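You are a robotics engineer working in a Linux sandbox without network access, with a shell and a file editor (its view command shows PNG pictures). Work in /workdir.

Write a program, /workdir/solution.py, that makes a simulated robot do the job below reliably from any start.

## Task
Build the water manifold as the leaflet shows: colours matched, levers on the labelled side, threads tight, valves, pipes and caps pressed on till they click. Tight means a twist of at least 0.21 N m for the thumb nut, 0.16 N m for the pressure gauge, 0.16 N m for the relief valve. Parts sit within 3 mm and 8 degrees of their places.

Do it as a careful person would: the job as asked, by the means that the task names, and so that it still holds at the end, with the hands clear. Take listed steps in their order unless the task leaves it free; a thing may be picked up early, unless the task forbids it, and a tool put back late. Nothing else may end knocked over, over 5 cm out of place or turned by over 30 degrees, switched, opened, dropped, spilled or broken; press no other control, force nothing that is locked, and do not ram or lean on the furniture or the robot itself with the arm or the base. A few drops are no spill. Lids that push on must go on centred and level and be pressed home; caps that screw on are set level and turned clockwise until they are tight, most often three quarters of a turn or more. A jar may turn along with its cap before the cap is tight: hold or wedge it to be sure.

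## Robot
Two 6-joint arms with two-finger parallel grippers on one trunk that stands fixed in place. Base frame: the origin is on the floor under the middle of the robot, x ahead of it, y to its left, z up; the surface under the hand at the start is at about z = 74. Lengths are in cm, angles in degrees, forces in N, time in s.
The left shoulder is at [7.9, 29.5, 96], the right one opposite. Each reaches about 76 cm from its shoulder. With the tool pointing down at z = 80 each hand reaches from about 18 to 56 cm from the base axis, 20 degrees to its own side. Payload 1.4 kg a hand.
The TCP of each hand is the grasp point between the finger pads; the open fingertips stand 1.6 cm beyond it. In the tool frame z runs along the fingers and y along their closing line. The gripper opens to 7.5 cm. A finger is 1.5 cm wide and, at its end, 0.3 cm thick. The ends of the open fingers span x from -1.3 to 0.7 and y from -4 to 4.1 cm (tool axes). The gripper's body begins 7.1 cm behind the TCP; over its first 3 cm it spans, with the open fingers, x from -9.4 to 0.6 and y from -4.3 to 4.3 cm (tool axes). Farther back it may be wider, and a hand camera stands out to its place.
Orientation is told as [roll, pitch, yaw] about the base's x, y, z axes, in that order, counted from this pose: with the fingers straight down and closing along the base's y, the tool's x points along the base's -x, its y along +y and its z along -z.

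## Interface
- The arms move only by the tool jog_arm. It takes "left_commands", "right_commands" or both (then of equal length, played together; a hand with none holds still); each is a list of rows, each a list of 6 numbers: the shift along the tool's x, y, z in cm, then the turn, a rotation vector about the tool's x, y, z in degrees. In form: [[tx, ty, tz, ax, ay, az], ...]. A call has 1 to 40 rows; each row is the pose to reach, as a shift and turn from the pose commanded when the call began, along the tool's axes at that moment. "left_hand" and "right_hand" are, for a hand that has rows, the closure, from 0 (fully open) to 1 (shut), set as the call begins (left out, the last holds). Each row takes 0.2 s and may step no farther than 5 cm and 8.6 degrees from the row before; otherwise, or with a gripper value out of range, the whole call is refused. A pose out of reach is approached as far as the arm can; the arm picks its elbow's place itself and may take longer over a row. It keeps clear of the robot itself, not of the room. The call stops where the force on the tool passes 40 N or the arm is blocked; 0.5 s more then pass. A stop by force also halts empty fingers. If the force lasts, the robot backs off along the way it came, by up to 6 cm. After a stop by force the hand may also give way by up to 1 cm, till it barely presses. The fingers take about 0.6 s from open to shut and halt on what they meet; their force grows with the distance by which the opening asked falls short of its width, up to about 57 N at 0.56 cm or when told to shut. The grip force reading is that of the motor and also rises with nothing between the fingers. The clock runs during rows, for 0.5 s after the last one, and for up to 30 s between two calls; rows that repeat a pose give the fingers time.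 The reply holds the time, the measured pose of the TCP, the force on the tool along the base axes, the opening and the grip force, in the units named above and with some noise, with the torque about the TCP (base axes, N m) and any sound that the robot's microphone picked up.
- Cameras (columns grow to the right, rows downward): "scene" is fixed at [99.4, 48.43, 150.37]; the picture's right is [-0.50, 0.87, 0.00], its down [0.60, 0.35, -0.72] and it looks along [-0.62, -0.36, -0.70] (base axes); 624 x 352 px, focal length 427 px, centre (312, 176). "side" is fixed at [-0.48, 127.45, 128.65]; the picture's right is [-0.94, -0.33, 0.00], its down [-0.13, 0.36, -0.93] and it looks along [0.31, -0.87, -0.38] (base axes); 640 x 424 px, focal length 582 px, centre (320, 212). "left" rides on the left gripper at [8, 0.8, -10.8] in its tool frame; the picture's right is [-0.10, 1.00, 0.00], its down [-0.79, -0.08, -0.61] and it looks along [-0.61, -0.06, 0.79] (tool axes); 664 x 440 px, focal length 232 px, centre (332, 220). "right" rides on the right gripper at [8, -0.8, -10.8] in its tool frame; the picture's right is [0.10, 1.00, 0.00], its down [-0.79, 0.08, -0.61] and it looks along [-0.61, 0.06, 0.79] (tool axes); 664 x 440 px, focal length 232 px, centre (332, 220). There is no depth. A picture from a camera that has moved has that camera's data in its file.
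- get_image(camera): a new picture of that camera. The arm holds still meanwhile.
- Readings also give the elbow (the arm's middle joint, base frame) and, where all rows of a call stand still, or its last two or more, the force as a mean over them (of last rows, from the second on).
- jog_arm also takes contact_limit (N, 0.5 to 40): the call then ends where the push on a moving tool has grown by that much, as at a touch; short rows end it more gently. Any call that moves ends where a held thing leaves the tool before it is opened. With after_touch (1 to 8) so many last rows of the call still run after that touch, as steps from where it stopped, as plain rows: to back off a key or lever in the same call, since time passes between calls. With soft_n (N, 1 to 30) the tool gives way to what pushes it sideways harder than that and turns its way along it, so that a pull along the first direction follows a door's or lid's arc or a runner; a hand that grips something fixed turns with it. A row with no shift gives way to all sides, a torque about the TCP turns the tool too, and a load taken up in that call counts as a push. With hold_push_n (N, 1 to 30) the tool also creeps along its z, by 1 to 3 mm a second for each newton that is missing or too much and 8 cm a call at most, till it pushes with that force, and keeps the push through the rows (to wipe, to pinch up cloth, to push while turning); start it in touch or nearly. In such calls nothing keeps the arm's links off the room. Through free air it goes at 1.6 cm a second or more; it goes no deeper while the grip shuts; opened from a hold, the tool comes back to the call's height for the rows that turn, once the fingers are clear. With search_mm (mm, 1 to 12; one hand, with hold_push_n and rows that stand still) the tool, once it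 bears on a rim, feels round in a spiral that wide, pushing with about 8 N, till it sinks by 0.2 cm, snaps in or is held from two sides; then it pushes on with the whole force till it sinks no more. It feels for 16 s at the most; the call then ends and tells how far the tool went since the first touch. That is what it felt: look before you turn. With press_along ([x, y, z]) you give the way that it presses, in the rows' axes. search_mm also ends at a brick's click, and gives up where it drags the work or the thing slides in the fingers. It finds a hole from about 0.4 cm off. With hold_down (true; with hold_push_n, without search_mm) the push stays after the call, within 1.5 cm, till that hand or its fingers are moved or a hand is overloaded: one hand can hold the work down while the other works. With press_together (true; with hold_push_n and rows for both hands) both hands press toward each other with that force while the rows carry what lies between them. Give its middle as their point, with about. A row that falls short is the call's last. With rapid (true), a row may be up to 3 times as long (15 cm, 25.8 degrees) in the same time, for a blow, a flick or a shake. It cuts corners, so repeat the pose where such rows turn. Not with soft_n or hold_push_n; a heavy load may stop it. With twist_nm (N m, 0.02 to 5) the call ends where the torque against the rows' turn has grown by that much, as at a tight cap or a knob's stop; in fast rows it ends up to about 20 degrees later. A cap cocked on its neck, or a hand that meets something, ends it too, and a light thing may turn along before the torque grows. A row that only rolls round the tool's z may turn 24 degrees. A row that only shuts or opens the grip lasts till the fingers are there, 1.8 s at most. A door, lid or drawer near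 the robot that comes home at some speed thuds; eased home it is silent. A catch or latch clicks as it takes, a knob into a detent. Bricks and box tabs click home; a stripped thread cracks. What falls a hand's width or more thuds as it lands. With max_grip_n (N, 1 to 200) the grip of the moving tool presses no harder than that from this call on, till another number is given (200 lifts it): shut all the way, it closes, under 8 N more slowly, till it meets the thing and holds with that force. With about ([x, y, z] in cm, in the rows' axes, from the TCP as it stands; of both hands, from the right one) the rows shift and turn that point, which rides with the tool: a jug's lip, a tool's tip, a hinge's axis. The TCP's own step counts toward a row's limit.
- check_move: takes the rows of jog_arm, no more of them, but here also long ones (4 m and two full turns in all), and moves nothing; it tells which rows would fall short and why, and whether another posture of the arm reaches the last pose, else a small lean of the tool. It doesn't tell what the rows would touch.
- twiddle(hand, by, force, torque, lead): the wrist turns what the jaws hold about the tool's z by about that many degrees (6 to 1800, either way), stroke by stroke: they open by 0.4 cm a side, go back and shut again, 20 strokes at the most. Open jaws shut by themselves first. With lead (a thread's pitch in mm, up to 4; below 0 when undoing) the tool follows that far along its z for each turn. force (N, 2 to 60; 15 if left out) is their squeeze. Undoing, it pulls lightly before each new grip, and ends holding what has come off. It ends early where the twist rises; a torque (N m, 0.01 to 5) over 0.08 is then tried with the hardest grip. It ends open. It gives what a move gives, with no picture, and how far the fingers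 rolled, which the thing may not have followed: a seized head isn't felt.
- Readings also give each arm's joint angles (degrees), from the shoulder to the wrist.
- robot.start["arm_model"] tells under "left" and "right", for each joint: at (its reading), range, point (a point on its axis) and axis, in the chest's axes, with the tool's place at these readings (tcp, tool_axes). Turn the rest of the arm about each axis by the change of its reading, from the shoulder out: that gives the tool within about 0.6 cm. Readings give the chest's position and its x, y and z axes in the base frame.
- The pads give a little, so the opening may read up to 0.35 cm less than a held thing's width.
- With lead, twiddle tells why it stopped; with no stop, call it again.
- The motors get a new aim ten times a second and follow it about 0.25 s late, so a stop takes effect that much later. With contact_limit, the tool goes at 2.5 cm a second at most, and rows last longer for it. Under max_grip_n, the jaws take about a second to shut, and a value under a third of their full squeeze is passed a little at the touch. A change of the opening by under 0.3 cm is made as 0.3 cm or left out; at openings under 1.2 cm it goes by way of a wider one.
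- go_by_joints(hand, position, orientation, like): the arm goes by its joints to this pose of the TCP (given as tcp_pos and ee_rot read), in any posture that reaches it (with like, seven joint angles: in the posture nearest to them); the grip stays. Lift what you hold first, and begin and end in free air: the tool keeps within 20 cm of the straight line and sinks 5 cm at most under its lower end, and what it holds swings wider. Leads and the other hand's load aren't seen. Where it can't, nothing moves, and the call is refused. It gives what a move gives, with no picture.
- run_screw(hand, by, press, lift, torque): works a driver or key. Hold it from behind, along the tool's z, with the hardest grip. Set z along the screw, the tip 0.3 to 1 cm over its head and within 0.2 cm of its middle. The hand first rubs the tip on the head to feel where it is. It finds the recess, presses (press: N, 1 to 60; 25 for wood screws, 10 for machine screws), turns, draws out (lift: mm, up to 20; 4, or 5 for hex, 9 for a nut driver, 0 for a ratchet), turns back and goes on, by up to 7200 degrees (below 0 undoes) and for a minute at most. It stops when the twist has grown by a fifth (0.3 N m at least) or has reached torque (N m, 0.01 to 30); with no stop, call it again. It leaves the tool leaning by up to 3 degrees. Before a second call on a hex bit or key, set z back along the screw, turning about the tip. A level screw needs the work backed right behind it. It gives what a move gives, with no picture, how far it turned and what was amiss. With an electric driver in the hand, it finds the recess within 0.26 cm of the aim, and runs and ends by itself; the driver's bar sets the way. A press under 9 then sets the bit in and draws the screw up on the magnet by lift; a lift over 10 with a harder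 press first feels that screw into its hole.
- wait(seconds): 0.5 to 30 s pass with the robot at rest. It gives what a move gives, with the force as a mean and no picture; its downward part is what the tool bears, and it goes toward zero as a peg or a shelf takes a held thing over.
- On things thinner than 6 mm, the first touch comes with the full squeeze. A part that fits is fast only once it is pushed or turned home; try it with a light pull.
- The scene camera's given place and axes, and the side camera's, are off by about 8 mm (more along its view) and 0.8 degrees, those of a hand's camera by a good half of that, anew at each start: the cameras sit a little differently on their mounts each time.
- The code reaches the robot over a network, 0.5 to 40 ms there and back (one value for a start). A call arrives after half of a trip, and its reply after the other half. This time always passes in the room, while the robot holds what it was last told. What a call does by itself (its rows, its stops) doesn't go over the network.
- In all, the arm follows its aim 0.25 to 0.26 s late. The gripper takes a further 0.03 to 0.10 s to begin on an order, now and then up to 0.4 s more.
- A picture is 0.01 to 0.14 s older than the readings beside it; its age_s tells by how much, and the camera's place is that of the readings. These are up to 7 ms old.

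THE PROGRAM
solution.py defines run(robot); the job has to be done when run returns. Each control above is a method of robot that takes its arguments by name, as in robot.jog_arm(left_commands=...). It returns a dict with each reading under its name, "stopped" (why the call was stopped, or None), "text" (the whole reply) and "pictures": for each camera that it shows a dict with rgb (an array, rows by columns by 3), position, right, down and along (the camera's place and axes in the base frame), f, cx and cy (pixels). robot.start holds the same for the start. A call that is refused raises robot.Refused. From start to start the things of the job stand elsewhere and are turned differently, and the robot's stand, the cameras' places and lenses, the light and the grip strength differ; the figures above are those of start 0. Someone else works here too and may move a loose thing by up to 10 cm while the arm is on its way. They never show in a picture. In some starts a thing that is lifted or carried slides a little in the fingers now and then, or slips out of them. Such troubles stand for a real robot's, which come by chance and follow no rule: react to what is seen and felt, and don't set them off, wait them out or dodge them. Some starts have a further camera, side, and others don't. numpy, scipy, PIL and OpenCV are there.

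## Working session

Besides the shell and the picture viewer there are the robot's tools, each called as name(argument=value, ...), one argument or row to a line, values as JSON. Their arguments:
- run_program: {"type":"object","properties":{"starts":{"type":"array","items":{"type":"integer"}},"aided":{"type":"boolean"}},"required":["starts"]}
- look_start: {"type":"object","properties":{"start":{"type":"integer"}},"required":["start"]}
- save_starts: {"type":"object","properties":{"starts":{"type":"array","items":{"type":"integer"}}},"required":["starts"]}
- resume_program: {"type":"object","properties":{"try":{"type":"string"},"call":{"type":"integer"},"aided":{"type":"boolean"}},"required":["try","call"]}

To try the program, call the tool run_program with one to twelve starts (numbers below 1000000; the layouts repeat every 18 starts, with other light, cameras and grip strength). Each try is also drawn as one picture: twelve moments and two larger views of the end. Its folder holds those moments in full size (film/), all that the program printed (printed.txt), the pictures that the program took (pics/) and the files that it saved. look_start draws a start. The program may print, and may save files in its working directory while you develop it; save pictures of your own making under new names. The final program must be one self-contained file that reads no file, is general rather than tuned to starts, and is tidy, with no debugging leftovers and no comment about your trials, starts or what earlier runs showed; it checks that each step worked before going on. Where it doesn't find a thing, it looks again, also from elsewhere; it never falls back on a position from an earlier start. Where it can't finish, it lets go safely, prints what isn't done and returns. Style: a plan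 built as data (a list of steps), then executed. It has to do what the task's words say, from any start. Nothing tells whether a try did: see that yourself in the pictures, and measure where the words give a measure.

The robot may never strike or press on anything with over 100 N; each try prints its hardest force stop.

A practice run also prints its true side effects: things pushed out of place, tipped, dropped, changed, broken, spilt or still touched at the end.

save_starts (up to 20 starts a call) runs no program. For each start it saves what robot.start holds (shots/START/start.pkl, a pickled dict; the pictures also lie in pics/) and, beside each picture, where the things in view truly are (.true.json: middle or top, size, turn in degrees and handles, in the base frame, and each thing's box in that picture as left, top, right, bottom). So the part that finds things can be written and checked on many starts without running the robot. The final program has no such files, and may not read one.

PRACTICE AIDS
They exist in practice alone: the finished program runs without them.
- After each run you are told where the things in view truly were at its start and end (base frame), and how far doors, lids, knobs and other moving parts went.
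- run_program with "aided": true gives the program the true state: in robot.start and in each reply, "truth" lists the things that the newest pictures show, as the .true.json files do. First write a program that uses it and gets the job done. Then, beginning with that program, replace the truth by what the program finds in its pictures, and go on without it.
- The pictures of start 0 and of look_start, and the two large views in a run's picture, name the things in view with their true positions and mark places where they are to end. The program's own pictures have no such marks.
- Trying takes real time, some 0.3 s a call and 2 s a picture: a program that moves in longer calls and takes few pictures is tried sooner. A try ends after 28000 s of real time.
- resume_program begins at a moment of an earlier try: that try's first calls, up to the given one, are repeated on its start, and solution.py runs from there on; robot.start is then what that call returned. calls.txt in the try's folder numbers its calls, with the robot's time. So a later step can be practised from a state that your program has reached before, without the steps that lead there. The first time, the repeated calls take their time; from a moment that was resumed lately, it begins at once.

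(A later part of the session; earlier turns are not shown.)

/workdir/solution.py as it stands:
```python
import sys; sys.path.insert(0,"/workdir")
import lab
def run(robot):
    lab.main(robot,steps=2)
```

```bash
cd /workdir; cp final.py solution.py; cp final.py tmp/final044.py; rm -rf tmp/src_044; cp -r src tmp/src_044; python3 -m py_compile solution.py; sed -n 2355,2855p solution.py
```

```text
    for aside in (0, 0.4, -0.4):
        shot = arm.look_at(bar.centre, 19, unit(bar.frame[:3, :3] @ [1, aside, -0.9]))
        shot.camera = arm.scene.plate @ inverse(sight_mount(arm, shot).frame) @ shot.camera
        for k, port in enumerate(PORTS):
            points = apply(bar.frame, patch + Y * port)
            odds[k] += [np.mean(shot.odds_at(colour, shot.project(points)) * shot.shows(points))
                        for colour in LABELLED.values()]
        ports, colours = linear_sum_assignment(-odds)
        if np.sort(odds[ports, colours])[1] > 0.5:
            return [list(LABELLED)[colour] for colour in colours]
    raise Trouble("the labels on the bar cannot be read")


# ---------------------------------------------------------------- making parts fast

@dataclass
class Loose:
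    """A part that slides down over a stud and lies there.

    Its foot meets its mate at the rise above its seat, and it has found its way once it is lower by the entry.
    It then sinks to a height over its seat that lies between the lowest and the proud one.
    Where the joint is felt, a right look is not enough; where it is proven, by a twist or a click, it need not be seen.
    """
    rise: float
    entry: float
    spins, felt, proven, hop, lowest, proud = 0, False, False, (0.6,), -0.5, np.inf

    def strain(self, arm, tools, point):
        """What it costs the arm to make the part fast from each of these poses."""
        return np.zeros(tools.shape[:-2])

    def fasten(self, arm, descent, fresh):
        """Gives whether the part is fast. One that is fresh on its mate may be left for a better grasp."""
        descent.sink(1.1)
        return descent.height < 0.4


@dataclass
class Bridging(Loose):
    """A part that goes over two studs at once, so that neither end may stay up."""
    felt, proud = True, 1.2

    def fasten(self, arm, descent, fresh):
        descent.sink(1.1)
        return descent.height < self.proud


@dataclass
class Threaded(Loose):
    """A part that is screwed down, stroke by stroke, till it takes a twist in N m. The pace is the turn of a row."""
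    pitch: float
    turns: float
    twist: float
    pace: float
    spins, felt, proven, lowest = 3, True, True, 0.25

    def strain(self, arm, tools, point):
        return 4.5 * np.clip((leaning(tools) - 22 * DEG) / (20 * DEG), 0, 1)

    def fasten(self, arm, descent, fresh):
        if fresh and leaning(arm.tool) > 45 * DEG:
            return False
        screw, stops = Screw(arm, self, descent.height), 0
        if not fresh:
            screw.regrip()
            if screw.tighten():
                return True
        while screw.turned < 2 * math.pi * (self.turns + 3) and stops < 8:
            stopped_at = screw.stroke()
            screw.regrip()
            if stopped_at is not None:
                if screw.tighten():
                    return True
                stops += 1
                screw.last = max(stopped_at - 6 * DEG, screw.first + 35 * DEG)
                screw.regrip()
        return False


class Screw:
    """Turns the held part clockwise about its own upright axis, however the hand leans."""

    def __init__(self, arm, thread, height):
        self.arm, self.thread, self.height = arm, thread, max(height, 0.0)
        self.axis = arm.load[:3, 3]
        self.home = pose(self.axis, about(Z, heading(arm.load))) @ inverse(arm.hold)
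        self.turned, self.angle, self.trim, self.frictions = 0.0, 0.0, 0.0, [0.08]
        _, self.first, self.last, self.opening = max(self.strokes(margin) for margin in (0.85, 0.65, 0.5))
        arm.line(self.home)

    def strokes(self, margin):
        """The worth, the ends and the opening of the longest stroke with the fingers so far from the part."""
        arm, angles = self.arm, np.arange(-50, 101, 5) * DEG
        obstacles, opening = arm.scene.obstacles(arm.held), arm.width + 2 * margin
        joints = arm.solve(shifted(self.tool(angles), -self.height * Z))
        free = np.array([arm.chain.margin(each) > 2 * DEG and obstacles.gap(arm.balls_at(each, opening), 0.4) > 0.3
                         and arm.own_gap(each, opening) > 0.1 for each in joints])
        runs, middle = ndimage.label(free)[0], abs(angles - 20 * DEG).argmin()
        if not free[middle]:
            return -margin, 5 * DEG, 40 * DEG, opening
        first, last = angles[runs == runs[middle]][[0, -1]]
        return (last - first) * margin ** 0.3, min(first, last - 35 * DEG), last, opening

    def tool(self, angle):
        sunk = min(self.thread.pitch * self.turned / (2 * math.pi), self.height)
        return shifted(swing(about(Z, -angle), self.axis) @ self.home, -sunk * Z)

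    def turn_to(self, angle, pace=8 * DEG, width=None, **options):
        """Turns the hand; where the fingers are to move, it waits for them first."""
        arm = self.arm
        angles = np.linspace(self.angle, angle, int(abs(angle - self.angle) / pace) + 2)
        joints = arm.solve(shifted(self.tool(angles), self.trim * Z))
        if not np.isfinite(joints).all():
            raise Trouble(f"the {arm.side} arm cannot turn the {arm.held.kind.name}")
        poses = list(arm.chain.forward(joints)[0])
        reply = arm.play(poses[1:] if width is None else [arm.command, *poses], width, **options)
        self.angle = -twist_between(self.home, arm.tool)[2] if reply["stopped"] else angle
        if arm.emptied:
            raise Trouble(f"the fingers lost the {arm.held.kind.name}")
        return reply

    def stroke(self):
        """Shuts the fingers and turns. Gives the angle at which a twist has stopped that, if one has."""
        start = self.angle
        reply = self.turn_to(self.last, self.thread.pace, 0.0, twist_nm=self.thread.twist + 0.09)
        self.turned += max(self.angle - start, 0)
        if reply["stopped"]:
            return self.angle
        self.frictions.append(min(abs(self.arm.moment[2]), 0.2))
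        return None

    def regrip(self):
        """Opens the fingers and turns them back to where the strokes begin; that is sooner once they meet something."""
        if self.turn_to(self.first, width=self.opening, twist_nm=0.4 + max(self.arm.moment[2], 0))["stopped"]:
            self.first = np.clip(self.angle + 8 * DEG, self.first, self.last - 35 * DEG)
            self.turn_to(self.first, width=self.opening)
        self.trim = np.clip(self.trim + 0.6 * (self.tool(self.first) - self.arm.tool)[2, 3], -0.6, 0.6)

    def tighten(self):
        """Shuts the fingers and turns on in small steps. Gives whether it is the part itself that bears the twist."""
        twists, friction = [0.0, 0.0], np.median(self.frictions)
        self.turn_to(self.first, width=0.0)
        while self.angle < self.first + 25 * DEG and min(twists[-2:]) < self.thread.twist + 0.15:
            self.turn_to(self.angle + (1.5 if twists[-1] > 0.1 else 2.5) * DEG)
            twists.append(self.arm.moment[2] - friction)
        self.turned += self.angle - self.first
        return min(twists[-2:]) > self.thread.twist + 0.07


@dataclass
class Snapped(Loose):
    """A part that is pressed on till it clicks. It is lifted clear between the places that it feels at."""
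    felt, proven, hop = True, True, (1.5, 1.5, 0.9, 0.4)

    def strain(self, arm, tools, point):
        most = arm.chain.most_push(arm.solve(tools), apply(inverse(arm.calibration.foot), point))
        return 4.5 * np.clip((40 - most) / 20, 0, 1) ** 1.5

    def fasten(self, arm, descent, fresh):
        part, press, push = arm.held, Press(arm, descent), 3.0
        if fresh and press.most < 18:
            return part.clicked
        while not part.clicked and push < press.most:
            push = min(push + 2.5, press.most)
            if press.bear(push)["stopped"]:
                return part.clicked
        for push in (min(push + 2, press.most), 0.6 * push, 0.25 * push, 0):
            if press.bear(push)["stopped"]:
                break
        return part.clicked


@dataclass
class Socketed(Snapped):
    """A long part that is pressed into a socket. It would tip in fingers that lean much."""
    proud = 0.6

    def strain(self, arm, tools, point):
        return super().strain(arm, tools, point) + 12 * np.clip((leaning(tools) - 30 * DEG) / (12 * DEG), 0, 1)


class Press:
    """Pushes the held part straight down. The soft joints are each set ahead by what their share of the push needs."""

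    def __init__(self, arm, descent):
        self.arm, self.descent, self.trim, self.bend = arm, descent, np.zeros(3), np.zeros(6)
        self.upright = pose(arm.load[:3, 3], about(Z, heading(arm.load)))
        self.point = apply(inverse(arm.calibration.foot), arm.load[:3, 3])
        self.most = min(arm.chain.most_push(arm.joints, self.point), 42.0)

    @property
    def actual(self):
        """The part's pose, allowing for the bend that the motors do not tell."""
        return self.arm.tool_at(self.arm.joints - self.bend) @ self.arm.hold

    def bear(self, push):
        arm, actual = self.arm, self.actual
        self.upright[2, 3] = actual[2, 3]
        self.trim = 0.85 * self.trim + np.clip(0.5 * twist_between(actual, self.upright)[:3], -DEG, DEG)
        torques = push * arm.chain.levers(arm.joints, self.point)
        self.bend = 0.62 * arm.calibration.give * torques
        joints = arm.reach(nudged(self.upright, np.r_[self.trim, 0, 0, 0]) @ inverse(arm.hold))
        joints = joints + self.descent.sag + self.bend + torques / Chain.STIFFNESS
        reply = arm.play(arm.path(arm.chain.forward(joints)[0], 2.0))
        if arm.emptied:
            raise Trouble(f"the fingers lost the {arm.held.kind.name}")
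        return reply


# ---------------------------------------------------------------- the job

@dataclass(eq=False)
class Fitting:
    """One part of the leaflet: what goes on what, how far along it and how high over its foot, and how it holds.

    Where the kind is given by colour, the label at the port decides.
    """
    name: str
    kind: object
    base: str
    along: float
    height: float
    joint: Loose
    port: int = None


@dataclass(eq=False)
class LeverCheck:
    """A look at a fitted valve's lever, which is set right if it is off by more than the tolerance."""
    name: str
    valve: Fitting
    tolerance: float


ENDS = [("inlet", 1), ("far", -1)]
SLEEVE_ON_STUD, BAR_ON_STUDS = Loose(rise=4.7, entry=0.6), Bridging(rise=2.5, entry=0.55)
NUT_THREAD = Threaded(rise=2.08, entry=0.6, pitch=0.125, turns=6, twist=0.21, pace=8 * DEG)
STUB_THREAD = Threaded(rise=1.2, entry=0.3, pitch=0.2, turns=3, twist=0.16, pace=5 * DEG)
VALVE_FIT, CAP_FIT = Snapped(rise=1.5, entry=0.35), Snapped(rise=1.35, entry=0.35)
PIPE_FIT = Socketed(rise=1.55, entry=0.5)
VALVE_STEP = [Fitting(f"valve {k + 1}", VALVES, "bar", along, BAR_TOP, VALVE_FIT, k) for k, along in enumerate(PORTS)]

# The leaflet's steps in their order. The tasks within one step may be done in any order.
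PLAN = [
    [Fitting(f"spacer at the {end} end", SPACER, "plate", k * STUD_SPAN, PLATE_TOP, SLEEVE_ON_STUD) for end, k in ENDS],
    [Fitting("bar", BAR, "plate", 0, PLATE_TOP + SPACER.height, BAR_ON_STUDS)],
    [Fitting(f"thumb nut at the {end} end", NUT, "plate", k * STUD_SPAN, PLATE_TOP + SPACER.height + TAB, NUT_THREAD)
     for end, k in ENDS],
    [Fitting("pressure gauge", GAUGE, "bar", STUB_SPAN, BAR_TOP, STUB_THREAD)],
    [Fitting("relief valve", RELIEF, "bar", -STUB_SPAN, BAR_TOP, STUB_THREAD)],
    VALVE_STEP,
    [LeverCheck(f"lever check at {valve.name}", valve, 4 * DEG) for valve in VALVE_STEP],
    [Fitting(f"pipe {k + 1}", PIPES, f"valve {k + 1}", 0, 3.45, PIPE_FIT, k) for k in range(len(PORTS))],
    [Fitting(f"cap {k + 1}", CAP, f"pipe {k + 1}", 0, 5.55, CAP_FIT) for k in range(len(PORTS))],
    [LeverCheck(f"last lever check at {valve.name}", valve, 6 * DEG) for valve in VALVE_STEP],
]
ROUNDS, TRIES = 3, 4
FAULTS = (Trouble, ValueError, IndexError)


class Job:
    """Carries the plan out, and keeps track of what is where."""

    def __init__(self, robot):
        self.scene = Scene()
        self.arms = [Arm(robot, side, self.scene) for side in ("left", "right")]
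        self.random = np.random.default_rng(0)
        self.labels, self.tumbled, self.lost_at = None, False, None
        self.parts, self.done, self.fast, self.shunned = {}, set(), set(), {}

    def use(self, arm):
        """Makes room for one arm."""
        for other in self.arms:
            if other is not arm:
                park(other)
        return arm

    def nearer_arm(self, point):
        return min(self.arms, key=lambda arm: size(apply(arm.calibration.foot, arm.chain.points[0]) - point))

    def prepare(self):
        """Calibrates both arms and finds the parts."""
        for arm in self.arms:
            calibrate(self.use(arm), self.scene)
        place_trunk(self.arms, self.scene)
        for _ in range(2):
            if self.scene.missing():
                self.survey(table_places(self.scene))

    def survey(self, places):
        """Looks over some places of the table: drops the parts that have gone from there and finds the missing ones."""
        scene, shots = self.scene, []
        scene.surveyed = False
        for arm in self.arms:
            own = places[arm.sign * (places[:, 1] - scene.plate[1, 3]) > -3]
            if len(own) > 0.15 * len(places):
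                own = scan(self.use(arm), scene, own, self.random)
                if arm.sign not in scene.trays and (tray := search_tray(own, scene, arm.sign)) is not None:
                    scene.trays[arm.sign] = tray
                shots += own
        if shots and not scene.leaflet_seen and (foot := search_leaflet(shots, scene)) is not None:
            scene.leaflet, scene.leaflet_seen = leaflet_at(foot, 1.2), True
        for part in scene.parts:
            views = [] if part.mounted else best_shots(shots, part.centre, 2)
            if views and size(views[0].origin - part.centre) < 36:
                if part.edges < 0.5 and part.unsure or all(track([view], scene, part, 1.0) is False for view in views):
                    scene.forget(part)
        if shots and scene.missing():
            scene.parts += find_parts(shots, scene, places, self.tumbled)
        scene.surveyed = True

    def loose_part(self, kind, goal, rank=0):
        """The loose part of a kind that is nearest to its goal, or the next by rank. Looks for one if none is known."""
        scene, places = self.scene, table_places(self.scene)
        for radius in (13, np.inf, np.inf, None):
            parts = [part for part in scene.parts if part.kind is kind and not part.mounted]
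            if self.lost_at is None and parts:
                return sorted(parts, key=lambda part: (part.edges < 0.4, size(part.centre - goal[:3, 3])))[rank % len(parts)]
            if radius is None:
                raise Trouble(f"no {kind.name} is to be seen")
            if self.lost_at is not None:
                places, self.lost_at = places[np.linalg.norm((places - self.lost_at)[:, :2], axis=1) < radius], None
            self.survey(places)
            self.tumbled |= kind in scene.missing()
            places = table_places(scene)

    def kind_for(self, fitting):
        if fitting.port is None:
            return fitting.kind
        if self.labels is None:
            bar = self.parts["bar"]
            self.labels = read_labels(self.use(self.nearer_arm(bar.centre)), bar)
        return fitting.kind[self.labels[fitting.port]]

    def place_for(self, fitting):
        """Where a fitting's part is to sit, upright, in the plate's axes."""
        base = np.eye(4) if fitting.base == "plate" else inverse(self.scene.plate) @ self.parts[fitting.base].frame
        mouth = apply(base, (0, fitting.along, fitting.height + fitting.joint.rise))
        return pose(mouth - Z * fitting.joint.rise, about(Z, heading(base)))

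    def fetch(self, fitting, wanted, goal):
        """Takes a part in a grasp that serves at its goal, setting it down and taking it anew as often as needed."""
        shunned = self.shunned.setdefault(fitting.name, [])
        for _ in range(8):
            part = wanted
            try:
                if part.unsure:
                    examine(self.use(self.nearer_arm(part.centre)), part)
                if not part.mounted:
                    self.scene.ground(part)
                carry = plan_carry(self.arms, self.scene, part, goal, fitting.joint, shunned)
                arm, part = self.use(carry.arm), carry.part
                turned_anew = part.mounted and not part.kind.keyed
                part.frame = pose(part.frame[:3, 3], carry.end[:3, :3]) if turned_anew else carry.start
                shunned.append((arm, 0, part.frame @ carry.grasp.frame))
                reach_down(arm, part, carry.grasp)
            except (Gone, HemmedIn):
                if part.mounted:
                    find_plate(arm)
                if not part.mounted or len(shunned) > 2 and fitting.name not in self.fast:
                    self.lose(part, part.centre)
                raise
            if carry.shove:
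                self.lose(part, part.centre)
                arm.check(arm.shift((carry.end - carry.start)[:3, 3], 0.5))
                raise Trouble(f"the {part.kind.name} had to be pushed into the open first")
            take_hold(arm, part, carry.grasp)
            shunned.pop()
            if not part.mounted:
                lift(arm)
            if carry.final:
                shunned.append((arm, 1, carry.end @ carry.grasp.frame))
                return carry
            set_down(arm, carry.end)
        raise Trouble(f"the {wanted.kind.name} does not get nearer to its place")

    def fit(self, fitting, attempt):
        """Fetches a fitting's part, puts it on its mate, makes it fast and checks it."""
        scene, joint = self.scene, fitting.joint
        goal = self.place_for(fitting)
        part = self.parts.get(fitting.name) or self.loose_part(self.kind_for(fitting), scene.plate @ goal, attempt // 2)
        carry = self.fetch(fitting, part, scene.plate @ goal)
        arm, place, fresh = carry.arm, inverse(scene.plate) @ carry.end, not part.mounted
        if fresh:
            part.clicked = False
            descent = self.enter(arm, place, joint)
            part.frame, part.mounted, self.parts[fitting.name] = arm.load, True, part
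        else:
            squared = pose(arm.load[:3, 3], carry.end[:3, :3]) @ inverse(arm.hold)
            if not arm.line(squared, twist_nm=0.6)["stopped"] and part.kind.keyed:
                arm.settle(squared, 0.3, 0.3, 4)
            descent = Descent(arm, pose([*arm.load[:2, 3], carry.end[2, 3]], carry.end[:3, :3]), joint.rise)
            descent.sink(0.8)
        fast = joint.fasten(arm, descent, fresh)
        let_go(arm)
        self.judge(fitting, part, place, fast, inspect(arm, part, place, fast))

    def judge(self, fitting, part, place, fast, miss):
        """Counts a fitting as done if it felt fast and looks right, or if it has felt fast twice."""
        if miss is None and not (fast and fitting.joint.proven):
            self.lose(part, part.centre)
            raise Trouble(f"the {part.kind.name} is not on its place")
        right = miss is None or looks_right(miss)
        if not (fast and (right or fitting.name in self.fast) or right and not fitting.joint.felt):
            self.fast |= {fitting.name} if fast else set()
            raise Trouble(f"the {part.kind.name} is not home yet")
        seat = self.scene.plate @ place
        part.frame = seat if miss is None else nudged(seat, miss * [0, 0, 1, 1, 1, 0])
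        self.done.add(fitting.name)

    def check_lever(self, check, attempt):
        """Measures a valve's lever, and takes the valve again to turn it if it is off."""
        valve, place = self.parts[check.valve.name], self.place_for(check.valve)
        turn = lever_turn(self.use(self.nearer_arm(valve.centre)), valve, place, check.tolerance)
        valve.frame = pose(valve.frame[:3, 3], about(Z, heading(self.scene.plate @ place) + turn))
        if abs(turn) > min(check.tolerance + attempt * DEG, 7 * DEG):
            self.fast.add(check.valve.name)
            self.fit(check.valve, attempt)
            raise Trouble(f"the {valve.kind.name} had to be turned by {turn / DEG:.0f} degrees")
        self.done.add(check.name)

    def enter(self, arm, place, joint):
        """Brings the held part to its mate and feels it in. A part that will not come up again is in as well."""
        for again, stride in enumerate((0.085, 0.15, 0.11)):
            descent = Descent(arm, present(arm, place, joint.rise, again > 0), joint.rise)
            descent.approach()
            if descent.feel_in(joint.entry, joint.hop, stride):
                descent.sink(0.8)
                if descent.is_in(joint.lowest, joint.proud):
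                    return descent
            arm.check(arm.line(shifted(arm.tool, Z * (joint.rise + 3 - descent.height)), 1.0))
            if descent.height < joint.rise + 0.9:
                descent.sink(0.8)
                return descent
        raise Trouble(f"the {arm.held.kind.name} does not find its way in")

    def lose(self, part, near):
        """Notes that a part has to be looked for."""
        self.scene.forget(part)
        self.parts = {name: other for name, other in self.parts.items() if other is not part}
        self.fast &= set(self.parts)
        self.lost_at = near if part.edges > 0.3 else None

    def recover(self):
        """Brings the hands back to being empty and clear, whatever has gone wrong."""
        for arm in self.arms:
            if arm.held and arm.held.mounted:
                let_go(arm)
            elif arm.emptied:
                self.lose(arm.held, arm.tool[:3, 3])
                arm.held, self.tumbled = None, True
            elif arm.held:
                part = arm.held
                arm.shift(3 * self.scene.way_up(arm.tool), 1.0)
                set_down(arm, plan_stop(self.arms, self.scene, arm))
                part.unsure |= self.tumbled and part.kind.squat
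            if arm.gap_at(arm.joints, self.scene.obstacles(), OPEN) < CLEAR or arm.width < 1:
                arm.relax(min(arm.width + 1, OPEN))
                arm.shift(5 * self.scene.way_up(arm.tool), 1.0)

    def do(self, step):
        """Does the tasks of one step; one that keeps failing is tried again after the others."""
        building = isinstance(step[0], Fitting)
        for _, task, attempt in itertools.product(range(ROUNDS if building else 1), step, range(TRIES)):
            if task.name not in self.done:
                try:
                    (self.fit if building else self.check_lever)(task, attempt)
                except FAULTS as trouble:
                    print(f"{task.name}: {trouble}")
                    self.tidy_up()
        if building and any(task.name not in self.done for task in step):
            raise Trouble("a step failed again and again")

    def tidy_up(self):
        for _ in range(3):
            try:
                return self.recover()
            except FAULTS as trouble:
                print(f"while clearing the hands: {trouble}")

    def finish(self):
        self.tidy_up()
        for arm in self.arms:
            try:
                park(arm)
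            except FAULTS as trouble:
                print(trouble)


def run(robot):
    job = Job(robot)
    try:
        job.prepare()
        for step in PLAN:
            job.do(step)
    except FAULTS as trouble:
        print(f"Giving up: {trouble}")
    job.finish()
    left = [task.name for step in PLAN for task in step if task.name not in job.done]
    print(f"Not done: {', '.join(left)}" if left else "The manifold is built.")
```

run_program(
  starts=[160,161,162,163,164,165,166,167,168,169,170,171],
)

```text
start 160: the program ran to its end; ended at 2503 s after 1768 calls; force stops 1, the hardest at 40 N; side effects: none; picture: runs/044_start160/film.png
truly, at the start (base frame, cm): mounting plate middle [40.5, -1.0, 76.7], turned -90.0 degrees; manifold bar middle [22.9, 0.3, 76.1], turned -98.0 degrees; spacer sleeve middle [36.5, 40.6, 75.5], turned -102.0 degrees; spacer sleeve middle [35.6, 46.9, 75.1], turned -72.0 degrees; thumb nut middle [34.9, 33.6, 75.2], turned -71.0 degrees; thumb nut middle [24.6, 28.9, 75.2], turned 105.0 degrees; blue lever valve middle [45.0, 36.1, 75.6], turned 179.0 degrees; blue pipe middle [43.5, -30.7, 77.8], turned -90.0 degrees; test cap middle [36.0, -25.1, 75.5], turned -90.0 degrees; red lever valve middle [43.5, 42.9, 76.9], turned 160.0 degrees; red pipe middle [30.8, -41.0, 75.3], turned 29.0 degrees; test cap middle [24.7, -24.9, 75.5], turned -115.0 degrees; white lever valve middle [42.5, 23.1, 76.9], turned -90.0 degrees; white pipe middle [43.5, -25.1, 77.8], turned -90.0 degrees; test cap middle [36.0, -36.3, 75.5], turned -90.0 degrees; green lever valve middle [51.1, 35.1, 75.0], turned 168.0 degrees
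truly, at the end (base frame, cm): mounting plate middle [40.7, -1.0, 76.7], turned -89.0 degrees; manifold bar middle [39.4, -1.1, 79.2], turned -89.0 degrees; spacer sleeve middle [40.6, 14.1, 76.0], turned -144.0 degrees; spacer sleeve middle [40.8, -16.3, 76.0], turned 169.0 degrees; thumb nut middle [40.5, 14.2, 78.3], turned -139.0 degrees; thumb nut middle [40.8, -16.2, 78.3], turned 168.0 degrees; blue lever valve middle [40.0, 5.7, 82.4], turned -90.0 degrees; blue pipe middle [40.5, 5.7, 86.9], turned -46.0 degrees; test cap middle [40.5, 5.7, 90.1], turned -60.0 degrees; red lever valve middle [40.0, 1.2, 82.4], turned -90.0 degrees; red pipe middle [40.6, 1.2, 86.9], turned 168.0 degrees; test cap middle [40.6, 1.2, 90.1], turned -159.0 degrees; white lever valve middle [40.0, -3.3, 82.4], turned -90.0 degrees; white pipe middle [40.6, -3.3, 86.9], turned -43.0 degrees; test cap middle [40.6, -3.3, 90.1], turned -29.0 degrees; green lever valve middle [40.1, -7.8, 82.4], turned -91.0 degrees
relief valve: the fingers do not get down to the relief valve
valve 4: the green lever valve slipped out of the left hand
The manifold is built.

start 161: the program ran to its end; ended at 2971 s after 2223 calls; force stops 0; side effects: none; picture: runs/044_start161/film.png
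truly, at the start (base frame, cm): mounting plate middle [40.5, -1.0, 76.7], turned -90.0 degrees; manifold bar middle [24.7, -1.6, 76.1], turned -93.0 degrees; spacer sleeve middle [21.7, 40.3, 75.5], turned 38.0 degrees; spacer sleeve middle [31.3, 31.6, 75.5], turned 34.0 degrees; thumb nut middle [30.0, 40.5, 75.2], turned 174.0 degrees; thumb nut middle [23.7, 27.6, 75.2], turned -150.0 degrees; blue lever valve middle [45.4, 31.4, 75.4], turned -171.0 degrees; blue pipe middle [43.5, -30.7, 77.8], turned -90.0 degrees; test cap middle [36.0, -25.1, 75.5], turned -90.0 degrees; red lever valve middle [51.5, 38.6, 75.0], turned 3.0 degrees; red pipe middle [27.8, -49.1, 74.9], turned -117.0 degrees; test cap middle [29.1, -33.2, 75.5], turned 26.0 degrees; white lever valve middle [54.9, 26.2, 75.0], turned -8.0 degrees; white pipe middle [43.5, -25.1, 77.8], turned -90.0 degrees; test cap middle [36.0, -36.3, 75.5], turned -90.0 degrees; green lever valve middle [38.6, 34.6, 75.4], turned -117.0 degrees
truly, at the end (base frame, cm): mounting plate middle [40.6, -1.0, 76.7], turned -90.0 degrees; manifold bar middle [39.4, -1.1, 79.2], turned -90.0 degrees; spacer sleeve middle [40.8, -16.2, 76.0], turned -20.0 degrees; spacer sleeve middle [40.6, 14.2, 76.0], turned 5.0 degrees; thumb nut middle [40.7, -16.2, 78.3], turned 65.0 degrees; thumb nut middle [40.6, 14.2, 78.3], turned -13.0 degrees; blue lever valve middle [40.0, 5.7, 82.4], turned -90.0 degrees; blue pipe middle [40.5, 5.7, 86.9], turned -41.0 degrees; test cap middle [40.5, 5.7, 90.1], turned -55.0 degrees; red lever valve middle [40.0, 1.2, 82.4], turned -89.0 degrees; red pipe middle [40.6, 1.2, 86.9], turned 47.0 degrees; test cap middle [40.6, 1.2, 90.1], turned 121.0 degrees; white lever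 valve middle [40.0, -3.4, 82.4], turned -89.0 degrees; white pipe middle [40.6, -3.3, 86.9], turned -54.0 degrees; test cap middle [40.6, -3.3, 90.1], turned -25.0 degrees; green lever valve middle [40.0, -7.8, 82.4], turned -90.0 degrees
valve 1: the fingers do not get down to the blue lever valve
valve 1: the fingers did not shut on the blue lever valve as they should
valve 1: the blue lever valve had to be pushed into the open first
valve 1: the blue lever valve does not find its way in
The manifold is built.

start 162: the program ran to its end; ended at 2590 s after 1862 calls; force stops 0; side effects: none; picture: runs/044_start162/film.png
truly, at the start (base frame, cm): mounting plate middle [45.5, 4.0, 76.7], turned -90.0 degrees; manifold bar middle [28.7, 3.0, 76.1], turned -82.0 degrees; spacer sleeve middle [34.3, 53.0, 75.1], turned -124.0 degrees; spacer sleeve middle [39.8, 52.7, 75.1], turned 149.0 degrees; thumb nut middle [31.5, 46.4, 75.2], turned -84.0 degrees; thumb nut middle [29.4, 37.6, 75.2], turned 178.0 degrees; blue lever valve middle [56.5, 39.4, 75.0], turned -8.0 degrees; blue pipe middle [48.5, -25.7, 77.8], turned -90.0 degrees; test cap middle [41.0, -20.1, 75.5], turned -90.0 degrees; red lever valve middle [42.7, 43.4, 75.4], turned 85.0 degrees; red pipe middle [45.1, -47.8, 74.9], turned -139.0 degrees; test cap middle [41.0, -25.7, 75.5], turned -90.0 degrees; white lever valve middle [47.5, 28.1, 76.9], turned -90.0 degrees; white pipe middle [48.5, -20.1, 77.8], turned -90.0 degrees; test cap middle [41.0, -31.3, 75.5], turned -90.0 degrees; green lever valve middle [44.7, 38.4, 75.4], turned -9.0 degrees
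truly, at the end (base frame, cm): mounting plate middle [45.6, 4.0, 76.7], turned -90.0 degrees; manifold bar middle [44.3, 4.1, 79.2], turned -90.0 degrees; spacer sleeve middle [45.6, -11.2, 76.0], turned 152.0 degrees; spacer sleeve middle [45.6, 19.2, 76.0], turned 91.0 degrees; thumb nut middle [45.6, -11.2, 78.3], turned 167.0 degrees; thumb nut middle [45.6, 19.2, 78.3], turned -116.0 degrees; blue lever valve middle [44.9, 10.8, 82.4], turned -90.0 degrees; blue pipe middle [45.5, 10.8, 86.9], turned -30.0 degrees; test cap middle [45.5, 10.8, 90.1], turned -12.0 degrees; red lever valve middle [44.9, 6.3, 82.4], turned -88.0 degrees; red pipe middle [45.5, 6.3, 86.9], turned -91.0 degrees; test cap middle [45.5, 6.3, 90.1], turned -26.0 degrees; white lever valve middle [44.9, 1.8, 82.4], turned -90.0 degrees; white pipe middle [45.5, 1.8, 86.9], turned -79.0 degrees; test cap middle [45.5, 1.8, 90.1], turned -43.0 degrees; green lever valve middle [44.9, -2.7, 82.4], turned -86.0 degrees
pipe 1: the blue pipe is not home yet
The manifold is built.

start 163: the program ran to its end; ended at 2329 s after 1694 calls; force stops 1, the hardest at 40 N; side effects: none; picture: runs/044_start163/film.png
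truly, at the start (base frame, cm): mounting plate middle [35.5, -1.0, 76.7], turned -90.0 degrees; manifold bar middle [19.0, -1.6, 76.1], turned -90.0 degrees; spacer sleeve middle [18.2, 46.2, 75.1], turned 6.0 degrees; spacer sleeve middle [19.4, 41.5, 75.5], turned 74.0 degrees; thumb nut middle [31.3, 40.3, 75.2], turned 115.0 degrees; thumb nut middle [27.3, 32.7, 75.2], turned -155.0 degrees; blue lever valve middle [37.5, 28.7, 76.9], turned -90.0 degrees; blue pipe middle [38.5, -30.7, 77.8], turned -90.0 degrees; test cap middle [31.0, -25.1, 75.5], turned -90.0 degrees; red lever valve middle [36.1, 35.5, 75.4], turned -89.0 degrees; red pipe middle [35.5, -49.4, 74.9], turned -87.0 degrees; test cap middle [26.4, -40.9, 75.5], turned 89.0 degrees; white lever valve middle [37.5, 23.1, 76.9], turned -90.0 degrees; white pipe middle [38.5, -25.1, 77.8], turned -90.0 degrees; test cap middle [31.0, -36.3, 75.5], turned -90.0 degrees; green lever valve middle [49.3, 37.7, 75.0], turned 16.0 degrees
truly, at the end (base frame, cm): mounting plate middle [35.6, -1.0, 76.7], turned -89.0 degrees; manifold bar middle [34.4, -1.1, 79.2], turned -89.0 degrees; spacer sleeve middle [35.9, -16.2, 76.0], turned 103.0 degrees; spacer sleeve middle [35.4, 14.1, 76.0], turned 19.0 degrees; thumb nut middle [35.9, -16.2, 78.3], turned 46.0 degrees; thumb nut middle [35.3, 14.2, 78.3], turned -80.0 degrees; blue lever valve middle [35.0, 5.7, 82.4], turned -90.0 degrees; blue pipe middle [35.5, 5.7, 86.9], turned -64.0 degrees; test cap middle [35.5, 5.7, 90.1], turned -85.0 degrees; red lever valve middle [35.1, 1.2, 82.4], turned -89.0 degrees; red pipe middle [35.6, 1.2, 86.9], turned -147.0 degrees; test cap middle [35.7, -3.3, 90.1], turned -160.0 degrees; white lever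 valve middle [35.1, -3.3, 82.4], turned -89.0 degrees; white pipe middle [35.7, -3.3, 86.9], turned -54.0 degrees; test cap middle [35.6, 1.2, 90.1], turned -6.0 degrees; green lever valve middle [35.2, -7.8, 82.4], turned -88.0 degrees
spacer at the far end: the left arm was stopped: a row fell short
The manifold is built.

start 164: the program ran to its end; ended at 2565 s after 1895 calls; force stops 0; side effects: none; picture: runs/044_start164/film.png
truly, at the start (base frame, cm): mounting plate middle [45.5, 9.0, 76.7], turned -90.0 degrees; manifold bar middle [28.1, 7.8, 76.1], turned -96.0 degrees; spacer sleeve middle [30.0, 39.3, 75.5], turned -118.0 degrees; spacer sleeve middle [36.3, 43.0, 75.5], turned -61.0 degrees; thumb nut middle [39.5, 55.4, 74.8], turned -109.0 degrees; thumb nut middle [39.0, 35.5, 75.2], turned -90.0 degrees; blue lever valve middle [43.3, 49.5, 75.4], turned 137.0 degrees; blue pipe middle [48.5, -20.7, 77.8], turned -90.0 degrees; test cap middle [41.0, -15.1, 75.5], turned -90.0 degrees; red lever valve middle [51.2, 45.1, 75.4], turned -177.0 degrees; red pipe middle [35.5, -34.2, 75.3], turned -87.0 degrees; test cap middle [35.4, -29.9, 75.5], turned -6.0 degrees; white lever valve middle [59.7, 39.4, 75.0], turned -125.0 degrees; white pipe middle [48.5, -15.1, 77.8], turned -90.0 degrees; test cap middle [43.9, -29.6, 75.5], turned 58.0 degrees; green lever valve middle [43.0, 43.2, 75.4], turned -80.0 degrees
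truly, at the end (base frame, cm): mounting plate middle [45.6, 9.0, 76.7], turned -89.0 degrees; manifold bar middle [44.4, 8.9, 79.2], turned -89.0 degrees; spacer sleeve middle [46.0, -6.2, 76.0], turned 142.0 degrees; spacer sleeve middle [45.4, 24.2, 76.0], turned -70.0 degrees; thumb nut middle [46.0, -6.2, 78.3], turned 31.0 degrees; thumb nut middle [45.3, 24.2, 78.3], turned 1.0 degrees; blue lever valve middle [45.0, 15.6, 82.4], turned -89.0 degrees; blue pipe middle [45.5, 15.7, 86.9], turned -27.0 degrees; test cap middle [45.5, 15.7, 90.1], turned -102.0 degrees; red lever valve middle [45.1, 11.1, 82.4], turned -88.0 degrees; red pipe middle [45.6, 11.2, 86.9], turned -89.0 degrees; test cap middle [45.7, 6.6, 90.1], turned 88.0 degrees; white lever valve middle [45.1, 6.6, 82.4], turned -88.0 degrees; white pipe middle [45.7, 6.6, 86.9], turned -44.0 degrees; test cap middle [45.6, 11.2, 90.1], turned 139.0 degrees; green lever valve middle [45.2, 2.1, 82.4], turned -88.0 degrees
pipe 3: the white pipe does not find its way in
The manifold is built.

start 165: the program ran to its end; ended at 2080 s after 1468 calls; force stops 0; side effects: none; picture: runs/044_start165/film.png
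truly, at the start (base frame, cm): mounting plate middle [35.5, -6.0, 76.7], turned -90.0 degrees; manifold bar middle [19.6, -5.0, 76.1], turned -90.0 degrees; spacer sleeve middle [24.5, 43.0, 75.1], turned -113.0 degrees; spacer sleeve middle [26.1, 25.8, 75.5], turned 10.0 degrees; thumb nut middle [28.0, 34.1, 75.2], turned -22.0 degrees; thumb nut middle [29.0, 20.5, 75.2], turned -90.0 degrees; blue lever valve middle [46.8, 27.7, 75.0], turned 95.0 degrees; blue pipe middle [38.5, -35.7, 77.8], turned -90.0 degrees; test cap middle [26.7, -44.8, 75.5], turned -115.0 degrees; red lever valve middle [37.5, 34.9, 76.9], turned -90.0 degrees; red pipe middle [22.8, -54.2, 74.9], turned -87.0 degrees; test cap middle [31.0, -35.7, 75.5], turned -90.0 degrees; white lever valve middle [37.5, 18.1, 76.9], turned -90.0 degrees; white pipe middle [38.5, -30.1, 77.8], turned -90.0 degrees; test cap middle [31.6, -45.1, 75.5], turned 19.0 degrees; green lever valve middle [39.0, 30.3, 76.9], turned -71.0 degrees
truly, at the end (base frame, cm): mounting plate middle [35.5, -6.0, 76.7], turned -90.0 degrees; manifold bar middle [34.4, -6.1, 79.2], turned -90.0 degrees; spacer sleeve middle [35.4, -21.3, 76.0], turned 97.0 degrees; spacer sleeve middle [35.6, 9.1, 76.0], turned 38.0 degrees; thumb nut middle [35.5, -21.2, 78.3], turned 171.0 degrees; thumb nut middle [35.5, 9.2, 78.3], turned -103.0 degrees; blue lever valve middle [35.0, 0.7, 82.4], turned -89.0 degrees; blue pipe middle [35.6, 0.7, 86.9], turned -13.0 degrees; test cap middle [35.6, -8.3, 90.1], turned -24.0 degrees; red lever valve middle [35.0, -3.8, 82.4], turned -89.0 degrees; red pipe middle [35.6, -3.8, 86.9], turned -152.0 degrees; test cap middle [35.6, 0.7, 90.1], turned 1.0 degrees; white lever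 valve middle [35.0, -8.3, 82.4], turned -91.0 degrees; white pipe middle [35.6, -8.3, 86.9], turned -60.0 degrees; test cap middle [35.6, -3.8, 90.1], turned 96.0 degrees; green lever valve middle [35.0, -12.8, 82.4], turned -89.0 degrees
The manifold is built.

start 166: the program ran to its end; ended at 2480 s after 1770 calls; force stops 0; side effects: none; picture: runs/044_start166/film.png
truly, at the start (base frame, cm): mounting plate middle [35.5, -1.0, 76.7], turned -90.0 degrees; manifold bar middle [18.4, -1.0, 76.1], turned -91.0 degrees; spacer sleeve middle [20.2, 26.5, 75.5], turned -2.0 degrees; spacer sleeve middle [23.8, 33.7, 75.5], turned 100.0 degrees; thumb nut middle [29.0, 46.8, 74.8], turned -33.0 degrees; thumb nut middle [31.5, 34.2, 75.2], turned 156.0 degrees; blue lever valve middle [49.8, 32.4, 75.0], turned 39.0 degrees; blue pipe middle [38.5, -30.7, 77.8], turned -90.0 degrees; test cap middle [31.0, -25.1, 75.5], turned -90.0 degrees; red lever valve middle [46.5, 42.4, 75.0], turned -7.0 degrees; red pipe middle [28.3, -52.0, 74.9], turned 96.0 degrees; test cap middle [31.0, -30.7, 75.5], turned -90.0 degrees; white lever valve middle [46.5, 23.8, 75.0], turned -160.0 degrees; white pipe middle [38.5, -25.1, 77.8], turned -90.0 degrees; test cap middle [18.0, -40.0, 75.5], turned 147.0 degrees; green lever valve middle [40.3, 31.4, 75.4], turned -138.0 degrees
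truly, at the end (base frame, cm): mounting plate middle [35.4, -1.0, 76.7], turned -90.0 degrees; manifold bar middle [34.2, -1.1, 79.2], turned -90.0 degrees; spacer sleeve middle [35.4, 14.1, 76.0], turned -56.0 degrees; spacer sleeve middle [35.4, -16.3, 76.0], turned -43.0 degrees; thumb nut middle [35.4, -16.2, 78.3], turned -134.0 degrees; thumb nut middle [35.4, 14.2, 78.3], turned 41.0 degrees; blue lever valve middle [34.8, 5.6, 82.4], turned -89.0 degrees; blue pipe middle [35.4, 5.6, 86.9], turned -11.0 degrees; test cap middle [35.4, 5.6, 90.1], turned -83.0 degrees; red lever valve middle [34.8, 1.1, 82.4], turned -90.0 degrees; red pipe middle [35.4, 1.1, 86.9], turned 119.0 degrees; test cap middle [35.4, 1.1, 90.1], turned -9.0 degrees; white lever valve middle [34.8, -3.4, 82.4], turned -89.0 degrees; white pipe middle [35.4, -3.4, 86.9], turned -53.0 degrees; test cap middle [35.4, -3.4, 90.1], turned 95.0 degrees; green lever valve middle [34.9, -7.9, 82.4], turned -90.0 degrees
The manifold is built.

start 167: the program ran to its end; ended at 2564 s after 1890 calls; force stops 0; side effects: none; picture: runs/044_start167/film.png
truly, at the start (base frame, cm): mounting plate middle [35.5, 9.0, 76.7], turned -90.0 degrees; manifold bar middle [21.0, 7.7, 76.1], turned -95.0 degrees; spacer sleeve middle [24.7, 46.1, 75.5], turned 42.0 degrees; spacer sleeve middle [18.1, 47.4, 75.5], turned -154.0 degrees; thumb nut middle [15.6, 56.9, 74.8], turned -54.0 degrees; thumb nut middle [18.6, 40.2, 75.2], turned -75.0 degrees; blue lever valve middle [40.7, 42.8, 75.4], turned 57.0 degrees; blue pipe middle [38.5, -20.7, 77.8], turned -90.0 degrees; test cap middle [33.1, -29.6, 75.5], turned 39.0 degrees; red lever valve middle [46.5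, 53.3, 75.0], turned 2.0 degrees; red pipe middle [29.2, -39.7, 74.9], turned 45.0 degrees; test cap middle [31.0, -20.7, 75.5], turned -90.0 degrees; white lever valve middle [47.1, 39.2, 75.0], turned -73.0 degrees; white pipe middle [38.5, -15.1, 77.8], turned -90.0 degrees; test cap middle [24.1, -21.3, 75.5], turned -11.0 degrees; green lever valve middle [34.9, 46.4, 75.4], turned 9.0 degrees
truly, at the end (base frame, cm): mounting plate middle [35.6, 9.0, 76.7], turned -90.0 degrees; manifold bar middle [34.4, 8.9, 79.2], turned -90.0 degrees; spacer sleeve middle [35.7, 24.2, 76.0], turned -31.0 degrees; spacer sleeve middle [35.5, -6.2, 76.0], turned -110.0 degrees; thumb nut middle [35.5, -6.2, 78.3], turned -175.0 degrees; thumb nut middle [35.7, 24.2, 78.3], turned 9.0 degrees; blue lever valve middle [35.1, 15.7, 82.4], turned -91.0 degrees; blue pipe middle [35.6, 15.7, 86.9], turned -31.0 degrees; test cap middle [35.6, 6.6, 90.1], turned 98.0 degrees; red lever valve middle [35.0, 11.2, 82.4], turned -91.0 degrees; red pipe middle [35.6, 11.2, 86.9], turned -164.0 degrees; test cap middle [35.6, 15.7, 90.1], turned -107.0 degrees; white lever valve middle [35.0, 6.7, 82.4], turned -91.0 degrees; white pipe middle [35.6, 6.6, 86.9], turned -77.0 degrees; test cap middle [35.6, 11.2, 90.1], turned 75.0 degrees; green lever valve middle [35.0, 2.2, 82.4], turned -90.0 degrees
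pipe 1: the blue pipe is not home yet
pipe 4: the green pipe had to be pushed into the open first
The manifold is built.

start 168: the program ran to its end; ended at 2891 s after 2124 calls; force stops 0; side effects: none; picture: runs/044_start168/film.png
truly, at the start (base frame, cm): mounting plate middle [45.5, 14.0, 76.7], turned -90.0 degrees; manifold bar middle [31.5, 13.2, 76.1], turned -89.0 degrees; spacer sleeve middle [40.1, 62.9, 75.1], turned -25.0 degrees; spacer sleeve middle [39.4, 47.9, 75.5], turned 24.0 degrees; thumb nut middle [32.1, 62.8, 74.8], turned 7.0 degrees; thumb nut middle [39.0, 40.5, 75.2], turned -90.0 degrees; blue lever valve middle [47.4, 43.7, 76.9], turned -90.0 degrees; blue pipe middle [48.5, -15.7, 77.8], turned -90.0 degrees; test cap middle [28.3, -18.8, 75.5], turned 64.0 degrees; red lever valve middle [44.0, 55.7, 75.4], turned -68.0 degrees; red pipe middle [55.9, -30.6, 74.9], turned -22.0 degrees; test cap middle [33.6, -14.7, 75.5], turned 93.0 degrees; white lever valve middle [47.4, 38.1, 76.9], turned -90.0 degrees; white pipe middle [52.1, -23.7, 75.3], turned -176.0 degrees; test cap middle [30.0, -24.9, 75.5], turned 118.0 degrees; green lever valve middle [56.9, 46.0, 75.0], turned -26.0 degrees
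truly, at the end (base frame, cm): mounting plate middle [45.7, 14.0, 76.7], turned -90.0 degrees; manifold bar middle [44.4, 14.1, 79.2], turned -90.0 degrees; spacer sleeve middle [45.7, -1.2, 76.0], turned -98.0 degrees; spacer sleeve middle [45.7, 29.2, 76.0], turned -6.0 degrees; thumb nut middle [45.7, 29.2, 78.3], turned -10.0 degrees; thumb nut middle [45.7, -1.2, 78.3], turned -67.0 degrees; blue lever valve middle [45.0, 20.9, 82.4], turned -90.0 degrees; blue pipe middle [45.6, 20.9, 86.9], turned -29.0 degrees; test cap middle [45.6, 16.4, 90.1], turned 110.0 degrees; red lever valve middle [45.0, 16.4, 82.4], turned -89.0 degrees; red pipe middle [45.6, 16.4, 86.9], turned -103.0 degrees; test cap middle [45.6, 20.9, 90.1], turned 138.0 degrees; white lever valve middle [45.0, 11.9, 82.4], turned -89.0 degrees; white pipe middle [45.6, 11.9, 86.9], turned 34.0 degrees; test cap middle [45.6, 11.9, 90.1], turned 150.0 degrees; green lever valve middle [45.0, 7.4, 82.4], turned -89.0 degrees
thumb nut at the inlet end: the thumb nut slipped out of the left hand
thumb nut at the inlet end: the thumb nut slipped out of the right hand
valve 4: the green lever valve slipped out of the left hand
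pipe 3: the white pipe slipped out of the right hand
cap 2: the fingers do not get down to the test cap
The manifold is built.

start 169: the program ran to its end; ended at 2154 s after 1515 calls; force stops 0; side effects: none; picture: runs/044_start169/film.png
truly, at the start (base frame, cm): mounting plate middle [50.5, 14.0, 76.7], turned -90.0 degrees; manifold bar middle [33.7, 15.5, 76.1], turned -86.0 degrees; spacer sleeve middle [37.6, 50.8, 75.5], turned -40.0 degrees; spacer sleeve middle [34.4, 45.9, 75.5], turned -159.0 degrees; thumb nut middle [44.7, 56.0, 75.2], turned 164.0 degrees; thumb nut middle [44.0, 47.5, 75.2], turned -125.0 degrees; blue lever valve middle [52.5, 43.7, 76.9], turned -90.0 degrees; blue pipe middle [53.5, -15.7, 77.8], turned -90.0 degrees; test cap middle [46.0, -10.1, 75.5], turned -90.0 degrees; red lever valve middle [55.5, 55.7, 75.4], turned 139.0 degrees; red pipe middle [58.9, -36.3, 74.9], turned 169.0 degrees; test cap middle [37.2, -8.2, 75.5], turned -6.0 degrees; white lever valve middle [63.5, 43.0, 75.0], turned 117.0 degrees; white pipe middle [53.5, -10.1, 77.8], turned -90.0 degrees; test cap middle [46.0, -21.3, 75.5], turned -90.0 degrees; green lever valve middle [61.6, 54.1, 75.0], turned 89.0 degrees
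truly, at the end (base frame, cm): mounting plate middle [50.6, 14.0, 76.7], turned -90.0 degrees; manifold bar middle [49.3, 14.1, 79.2], turned -90.0 degrees; spacer sleeve middle [50.5, -1.2, 76.0], turned -41.0 degrees; spacer sleeve middle [50.7, 29.2, 76.0], turned 170.0 degrees; thumb nut middle [50.5, -1.2, 78.3], turned 77.0 degrees; thumb nut middle [50.7, 29.2, 78.3], turned -107.0 degrees; blue lever valve middle [50.0, 20.8, 82.4], turned -90.0 degrees; blue pipe middle [53.4, -15.7, 77.8], turned -90.0 degrees; test cap middle [45.9, -10.1, 75.5], turned -90.0 degrees; red lever valve middle [49.9, 16.3, 82.4], turned -88.0 degrees; red pipe middle [58.9, -36.3, 74.9], turned 169.0 degrees; test cap middle [37.1, -8.2, 75.5], turned -6.0 degrees; white lever valve middle [50.0, 11.8, 82.4], turned 91.0 degrees; white pipe middle [53.4, -10.1, 77.8], turned -90.0 degrees; test cap middle [45.9, -21.3, 75.5], turned -90.0 degrees; green lever valve middle [49.9, 7.3, 82.4], turned -91.0 degrees
valve 3: the white lever valve looks different from near
valve 3: the white lever valve is not home yet
valve 3: the white lever valve is not home yet
valve 3: the white lever valve is not home yet
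valve 4: the green lever valve is not where it was
valve 3: the white lever valve is not home yet
valve 3: the white lever valve is not home yet
valve 3: the white lever valve is not home yet
valve 3: the white lever valve is not home yet
valve 3: the white lever valve is not home yet
valve 3: the white lever valve is not home yet
valve 3: the white lever valve is not home yet
valve 3: the white lever valve is not home yet
Giving up: a step failed again and again
Not done: valve 3, lever check at valve 1, lever check at valve 2, lever check at valve 3, lever check at valve 4, pipe 1, pipe 2, pipe 3, pipe 4, cap 1, cap 2, cap 3, cap 4, last lever check at valve 1, last lever check at valve 2, last lever check at valve 3, last lever check at valve 4

start 170: the program ran to its end; ended at 2486 s after 1822 calls; force stops 0; side effects: none; picture: runs/044_start170/film.png
truly, at the start (base frame, cm): mounting plate middle [40.5, -1.0, 76.7], turned -90.0 degrees; manifold bar middle [26.1, -1.9, 76.1], turned -87.0 degrees; spacer sleeve middle [29.9, 46.0, 75.1], turned 109.0 degrees; spacer sleeve middle [22.7, 29.4, 75.5], turned -40.0 degrees; thumb nut middle [24.8, 34.9, 75.2], turned 68.0 degrees; thumb nut middle [24.1, 47.9, 74.8], turned -158.0 degrees; blue lever valve middle [48.0, 32.2, 76.9], turned 100.0 degrees; blue pipe middle [43.5, -30.7, 77.8], turned -90.0 degrees; test cap middle [36.0, -25.1, 75.5], turned -90.0 degrees; red lever valve middle [39.6, 40.4, 75.4], turned 44.0 degrees; red pipe middle [28.9, -49.8, 74.9], turned -124.0 degrees; test cap middle [36.0, -30.7, 75.5], turned -90.0 degrees; white lever valve middle [42.5, 23.1, 76.9], turned -90.0 degrees; white pipe middle [54.6, -39.1, 74.9], turned -125.0 degrees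; test cap middle [36.0, -36.3, 75.5], turned -90.0 degrees; green lever valve middle [39.6, 34.0, 75.4], turned 148.0 degrees
truly, at the end (base frame, cm): mounting plate middle [40.5, -1.0, 76.7], turned -90.0 degrees; manifold bar middle [39.3, -1.1, 79.2], turned -90.0 degrees; spacer sleeve middle [40.5, -16.2, 76.0], turned -41.0 degrees; spacer sleeve middle [40.6, 14.2, 76.0], turned -146.0 degrees; thumb nut middle [40.6, 14.2, 78.3], turned 91.0 degrees; thumb nut middle [40.5, -16.2, 78.3], turned -115.0 degrees; blue lever valve middle [39.9, 5.7, 82.4], turned -90.0 degrees; blue pipe middle [40.5, 5.7, 86.9], turned -16.0 degrees; test cap middle [40.5, 5.7, 90.1], turned -47.0 degrees; red lever valve middle [39.9, 1.2, 82.4], turned -89.0 degrees; red pipe middle [40.5, 1.2, 86.9], turned -159.0 degrees; test cap middle [40.4, 1.2, 90.1], turned -47.0 degrees; white lever valve middle [39.9, -3.3, 82.4], turned -90.0 degrees; white pipe middle [40.5, -3.3, 86.9], turned -149.0 degrees; test cap middle [40.5, -3.3, 90.1], turned -46.0 degrees; green lever valve middle [39.9, -7.8, 82.4], turned -91.0 degrees
valve 4: the fingers do not get down to the green lever valve
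The manifold is built.

start 171: the program ran to its end; ended at 1243 s after 759 calls; force stops 0; side effects: none; picture: runs/044_start171/film.png
truly, at the start (base frame, cm): mounting plate middle [35.5, -6.0, 76.7], turned -90.0 degrees; manifold bar middle [19.6, -6.5, 76.1], turned -88.0 degrees; spacer sleeve middle [19.2, 29.8, 75.5], turned 138.0 degrees; spacer sleeve middle [21.5, 20.5, 75.5], turned -90.0 degrees; thumb nut middle [26.8, 34.5, 75.2], turned 131.0 degrees; thumb nut middle [26.9, 27.6, 75.2], turned 153.0 degrees; blue lever valve middle [40.2, 37.3, 76.9], turned 115.0 degrees; blue pipe middle [38.5, -35.7, 77.8], turned -90.0 degrees; test cap middle [31.0, -30.1, 75.5], turned -90.0 degrees; red lever valve middle [46.1, 30.4, 75.0], turned -174.0 degrees; red pipe middle [33.3, -47.0, 75.3], turned -114.0 degrees; test cap middle [47.5, -44.2, 75.1], turned 162.0 degrees; white lever valve middle [37.5, 18.1, 76.9], turned -90.0 degrees; white pipe middle [38.5, -30.1, 77.8], turned -90.0 degrees; test cap middle [31.0, -41.3, 75.5], turned -90.0 degrees; green lever valve middle [32.6, 29.1, 75.4], turned 105.0 degrees
truly, at the end (base frame, cm): mounting plate middle [35.5, -6.0, 76.7], turned -90.0 degrees; manifold bar middle [34.4, -6.1, 79.2], turned -90.0 degrees; spacer sleeve middle [35.6, -21.2, 76.0], turned 105.0 degrees; spacer sleeve middle [35.6, 9.2, 76.0], turned -31.0 degrees; thumb nut middle [29.6, -23.8, 74.8], turned -6.0 degrees; thumb nut middle [35.5, 9.2, 78.3], turned 153.0 degrees; blue lever valve middle [40.2, 37.3, 76.9], turned 115.0 degrees; blue pipe middle [38.5, -35.7, 77.8], turned -90.0 degrees; test cap middle [31.0, -30.1, 75.5], turned -90.0 degrees; red lever valve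 middle [46.1, 30.4, 75.0], turned -174.0 degrees; red pipe middle [33.3, -47.0, 75.3], turned -114.0 degrees; test cap middle [47.5, -44.2, 75.1], turned 162.0 degrees; white lever valve middle [37.5, 18.1, 76.9], turned -90.0 degrees; white pipe middle [38.5, -30.1, 77.8], turned -90.0 degrees; test cap middle [31.0, -41.3, 75.5], turned -90.0 degrees; green lever valve middle [32.6, 29.1, 75.5], turned 105.0 degrees
thumb nut at the far end: the thumb nut slipped out of the left hand
thumb nut at the far end: the thumb nut slipped out of the right hand
thumb nut at the far end: the fingers do not get down to the thumb nut
thumb nut at the far end: the fingers do not get down to the thumb nut
thumb nut at the far end: the fingers do not get down to the thumb nut
thumb nut at the far end: the fingers do not get down to the thumb nut
thumb nut at the far end: the fingers do not get down to the thumb nut
thumb nut at the far end: the fingers do not get down to the thumb nut
thumb nut at the far end: the fingers do not get down to the thumb nut
thumb nut at the far end: the fingers do not get down to the thumb nut
thumb nut at the far end: the fingers do not get down to the thumb nut
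thumb nut at the far end: the fingers do not get down to the thumb nut
Giving up: a step failed again and again
Not done: thumb nut at the far end, pressure gauge, relief valve, valve 1, valve 2, valve 3, valve 4, lever check at valve 1, lever check at valve 2, lever check at valve 3, lever check at valve 4, pipe 1, pipe 2, pipe 3, pipe 4, cap 1, cap 2, cap 3, cap 4, last lever check at valve 1, last lever check at valve 2, last lever check at valve 3, last lever check at valve 4
```

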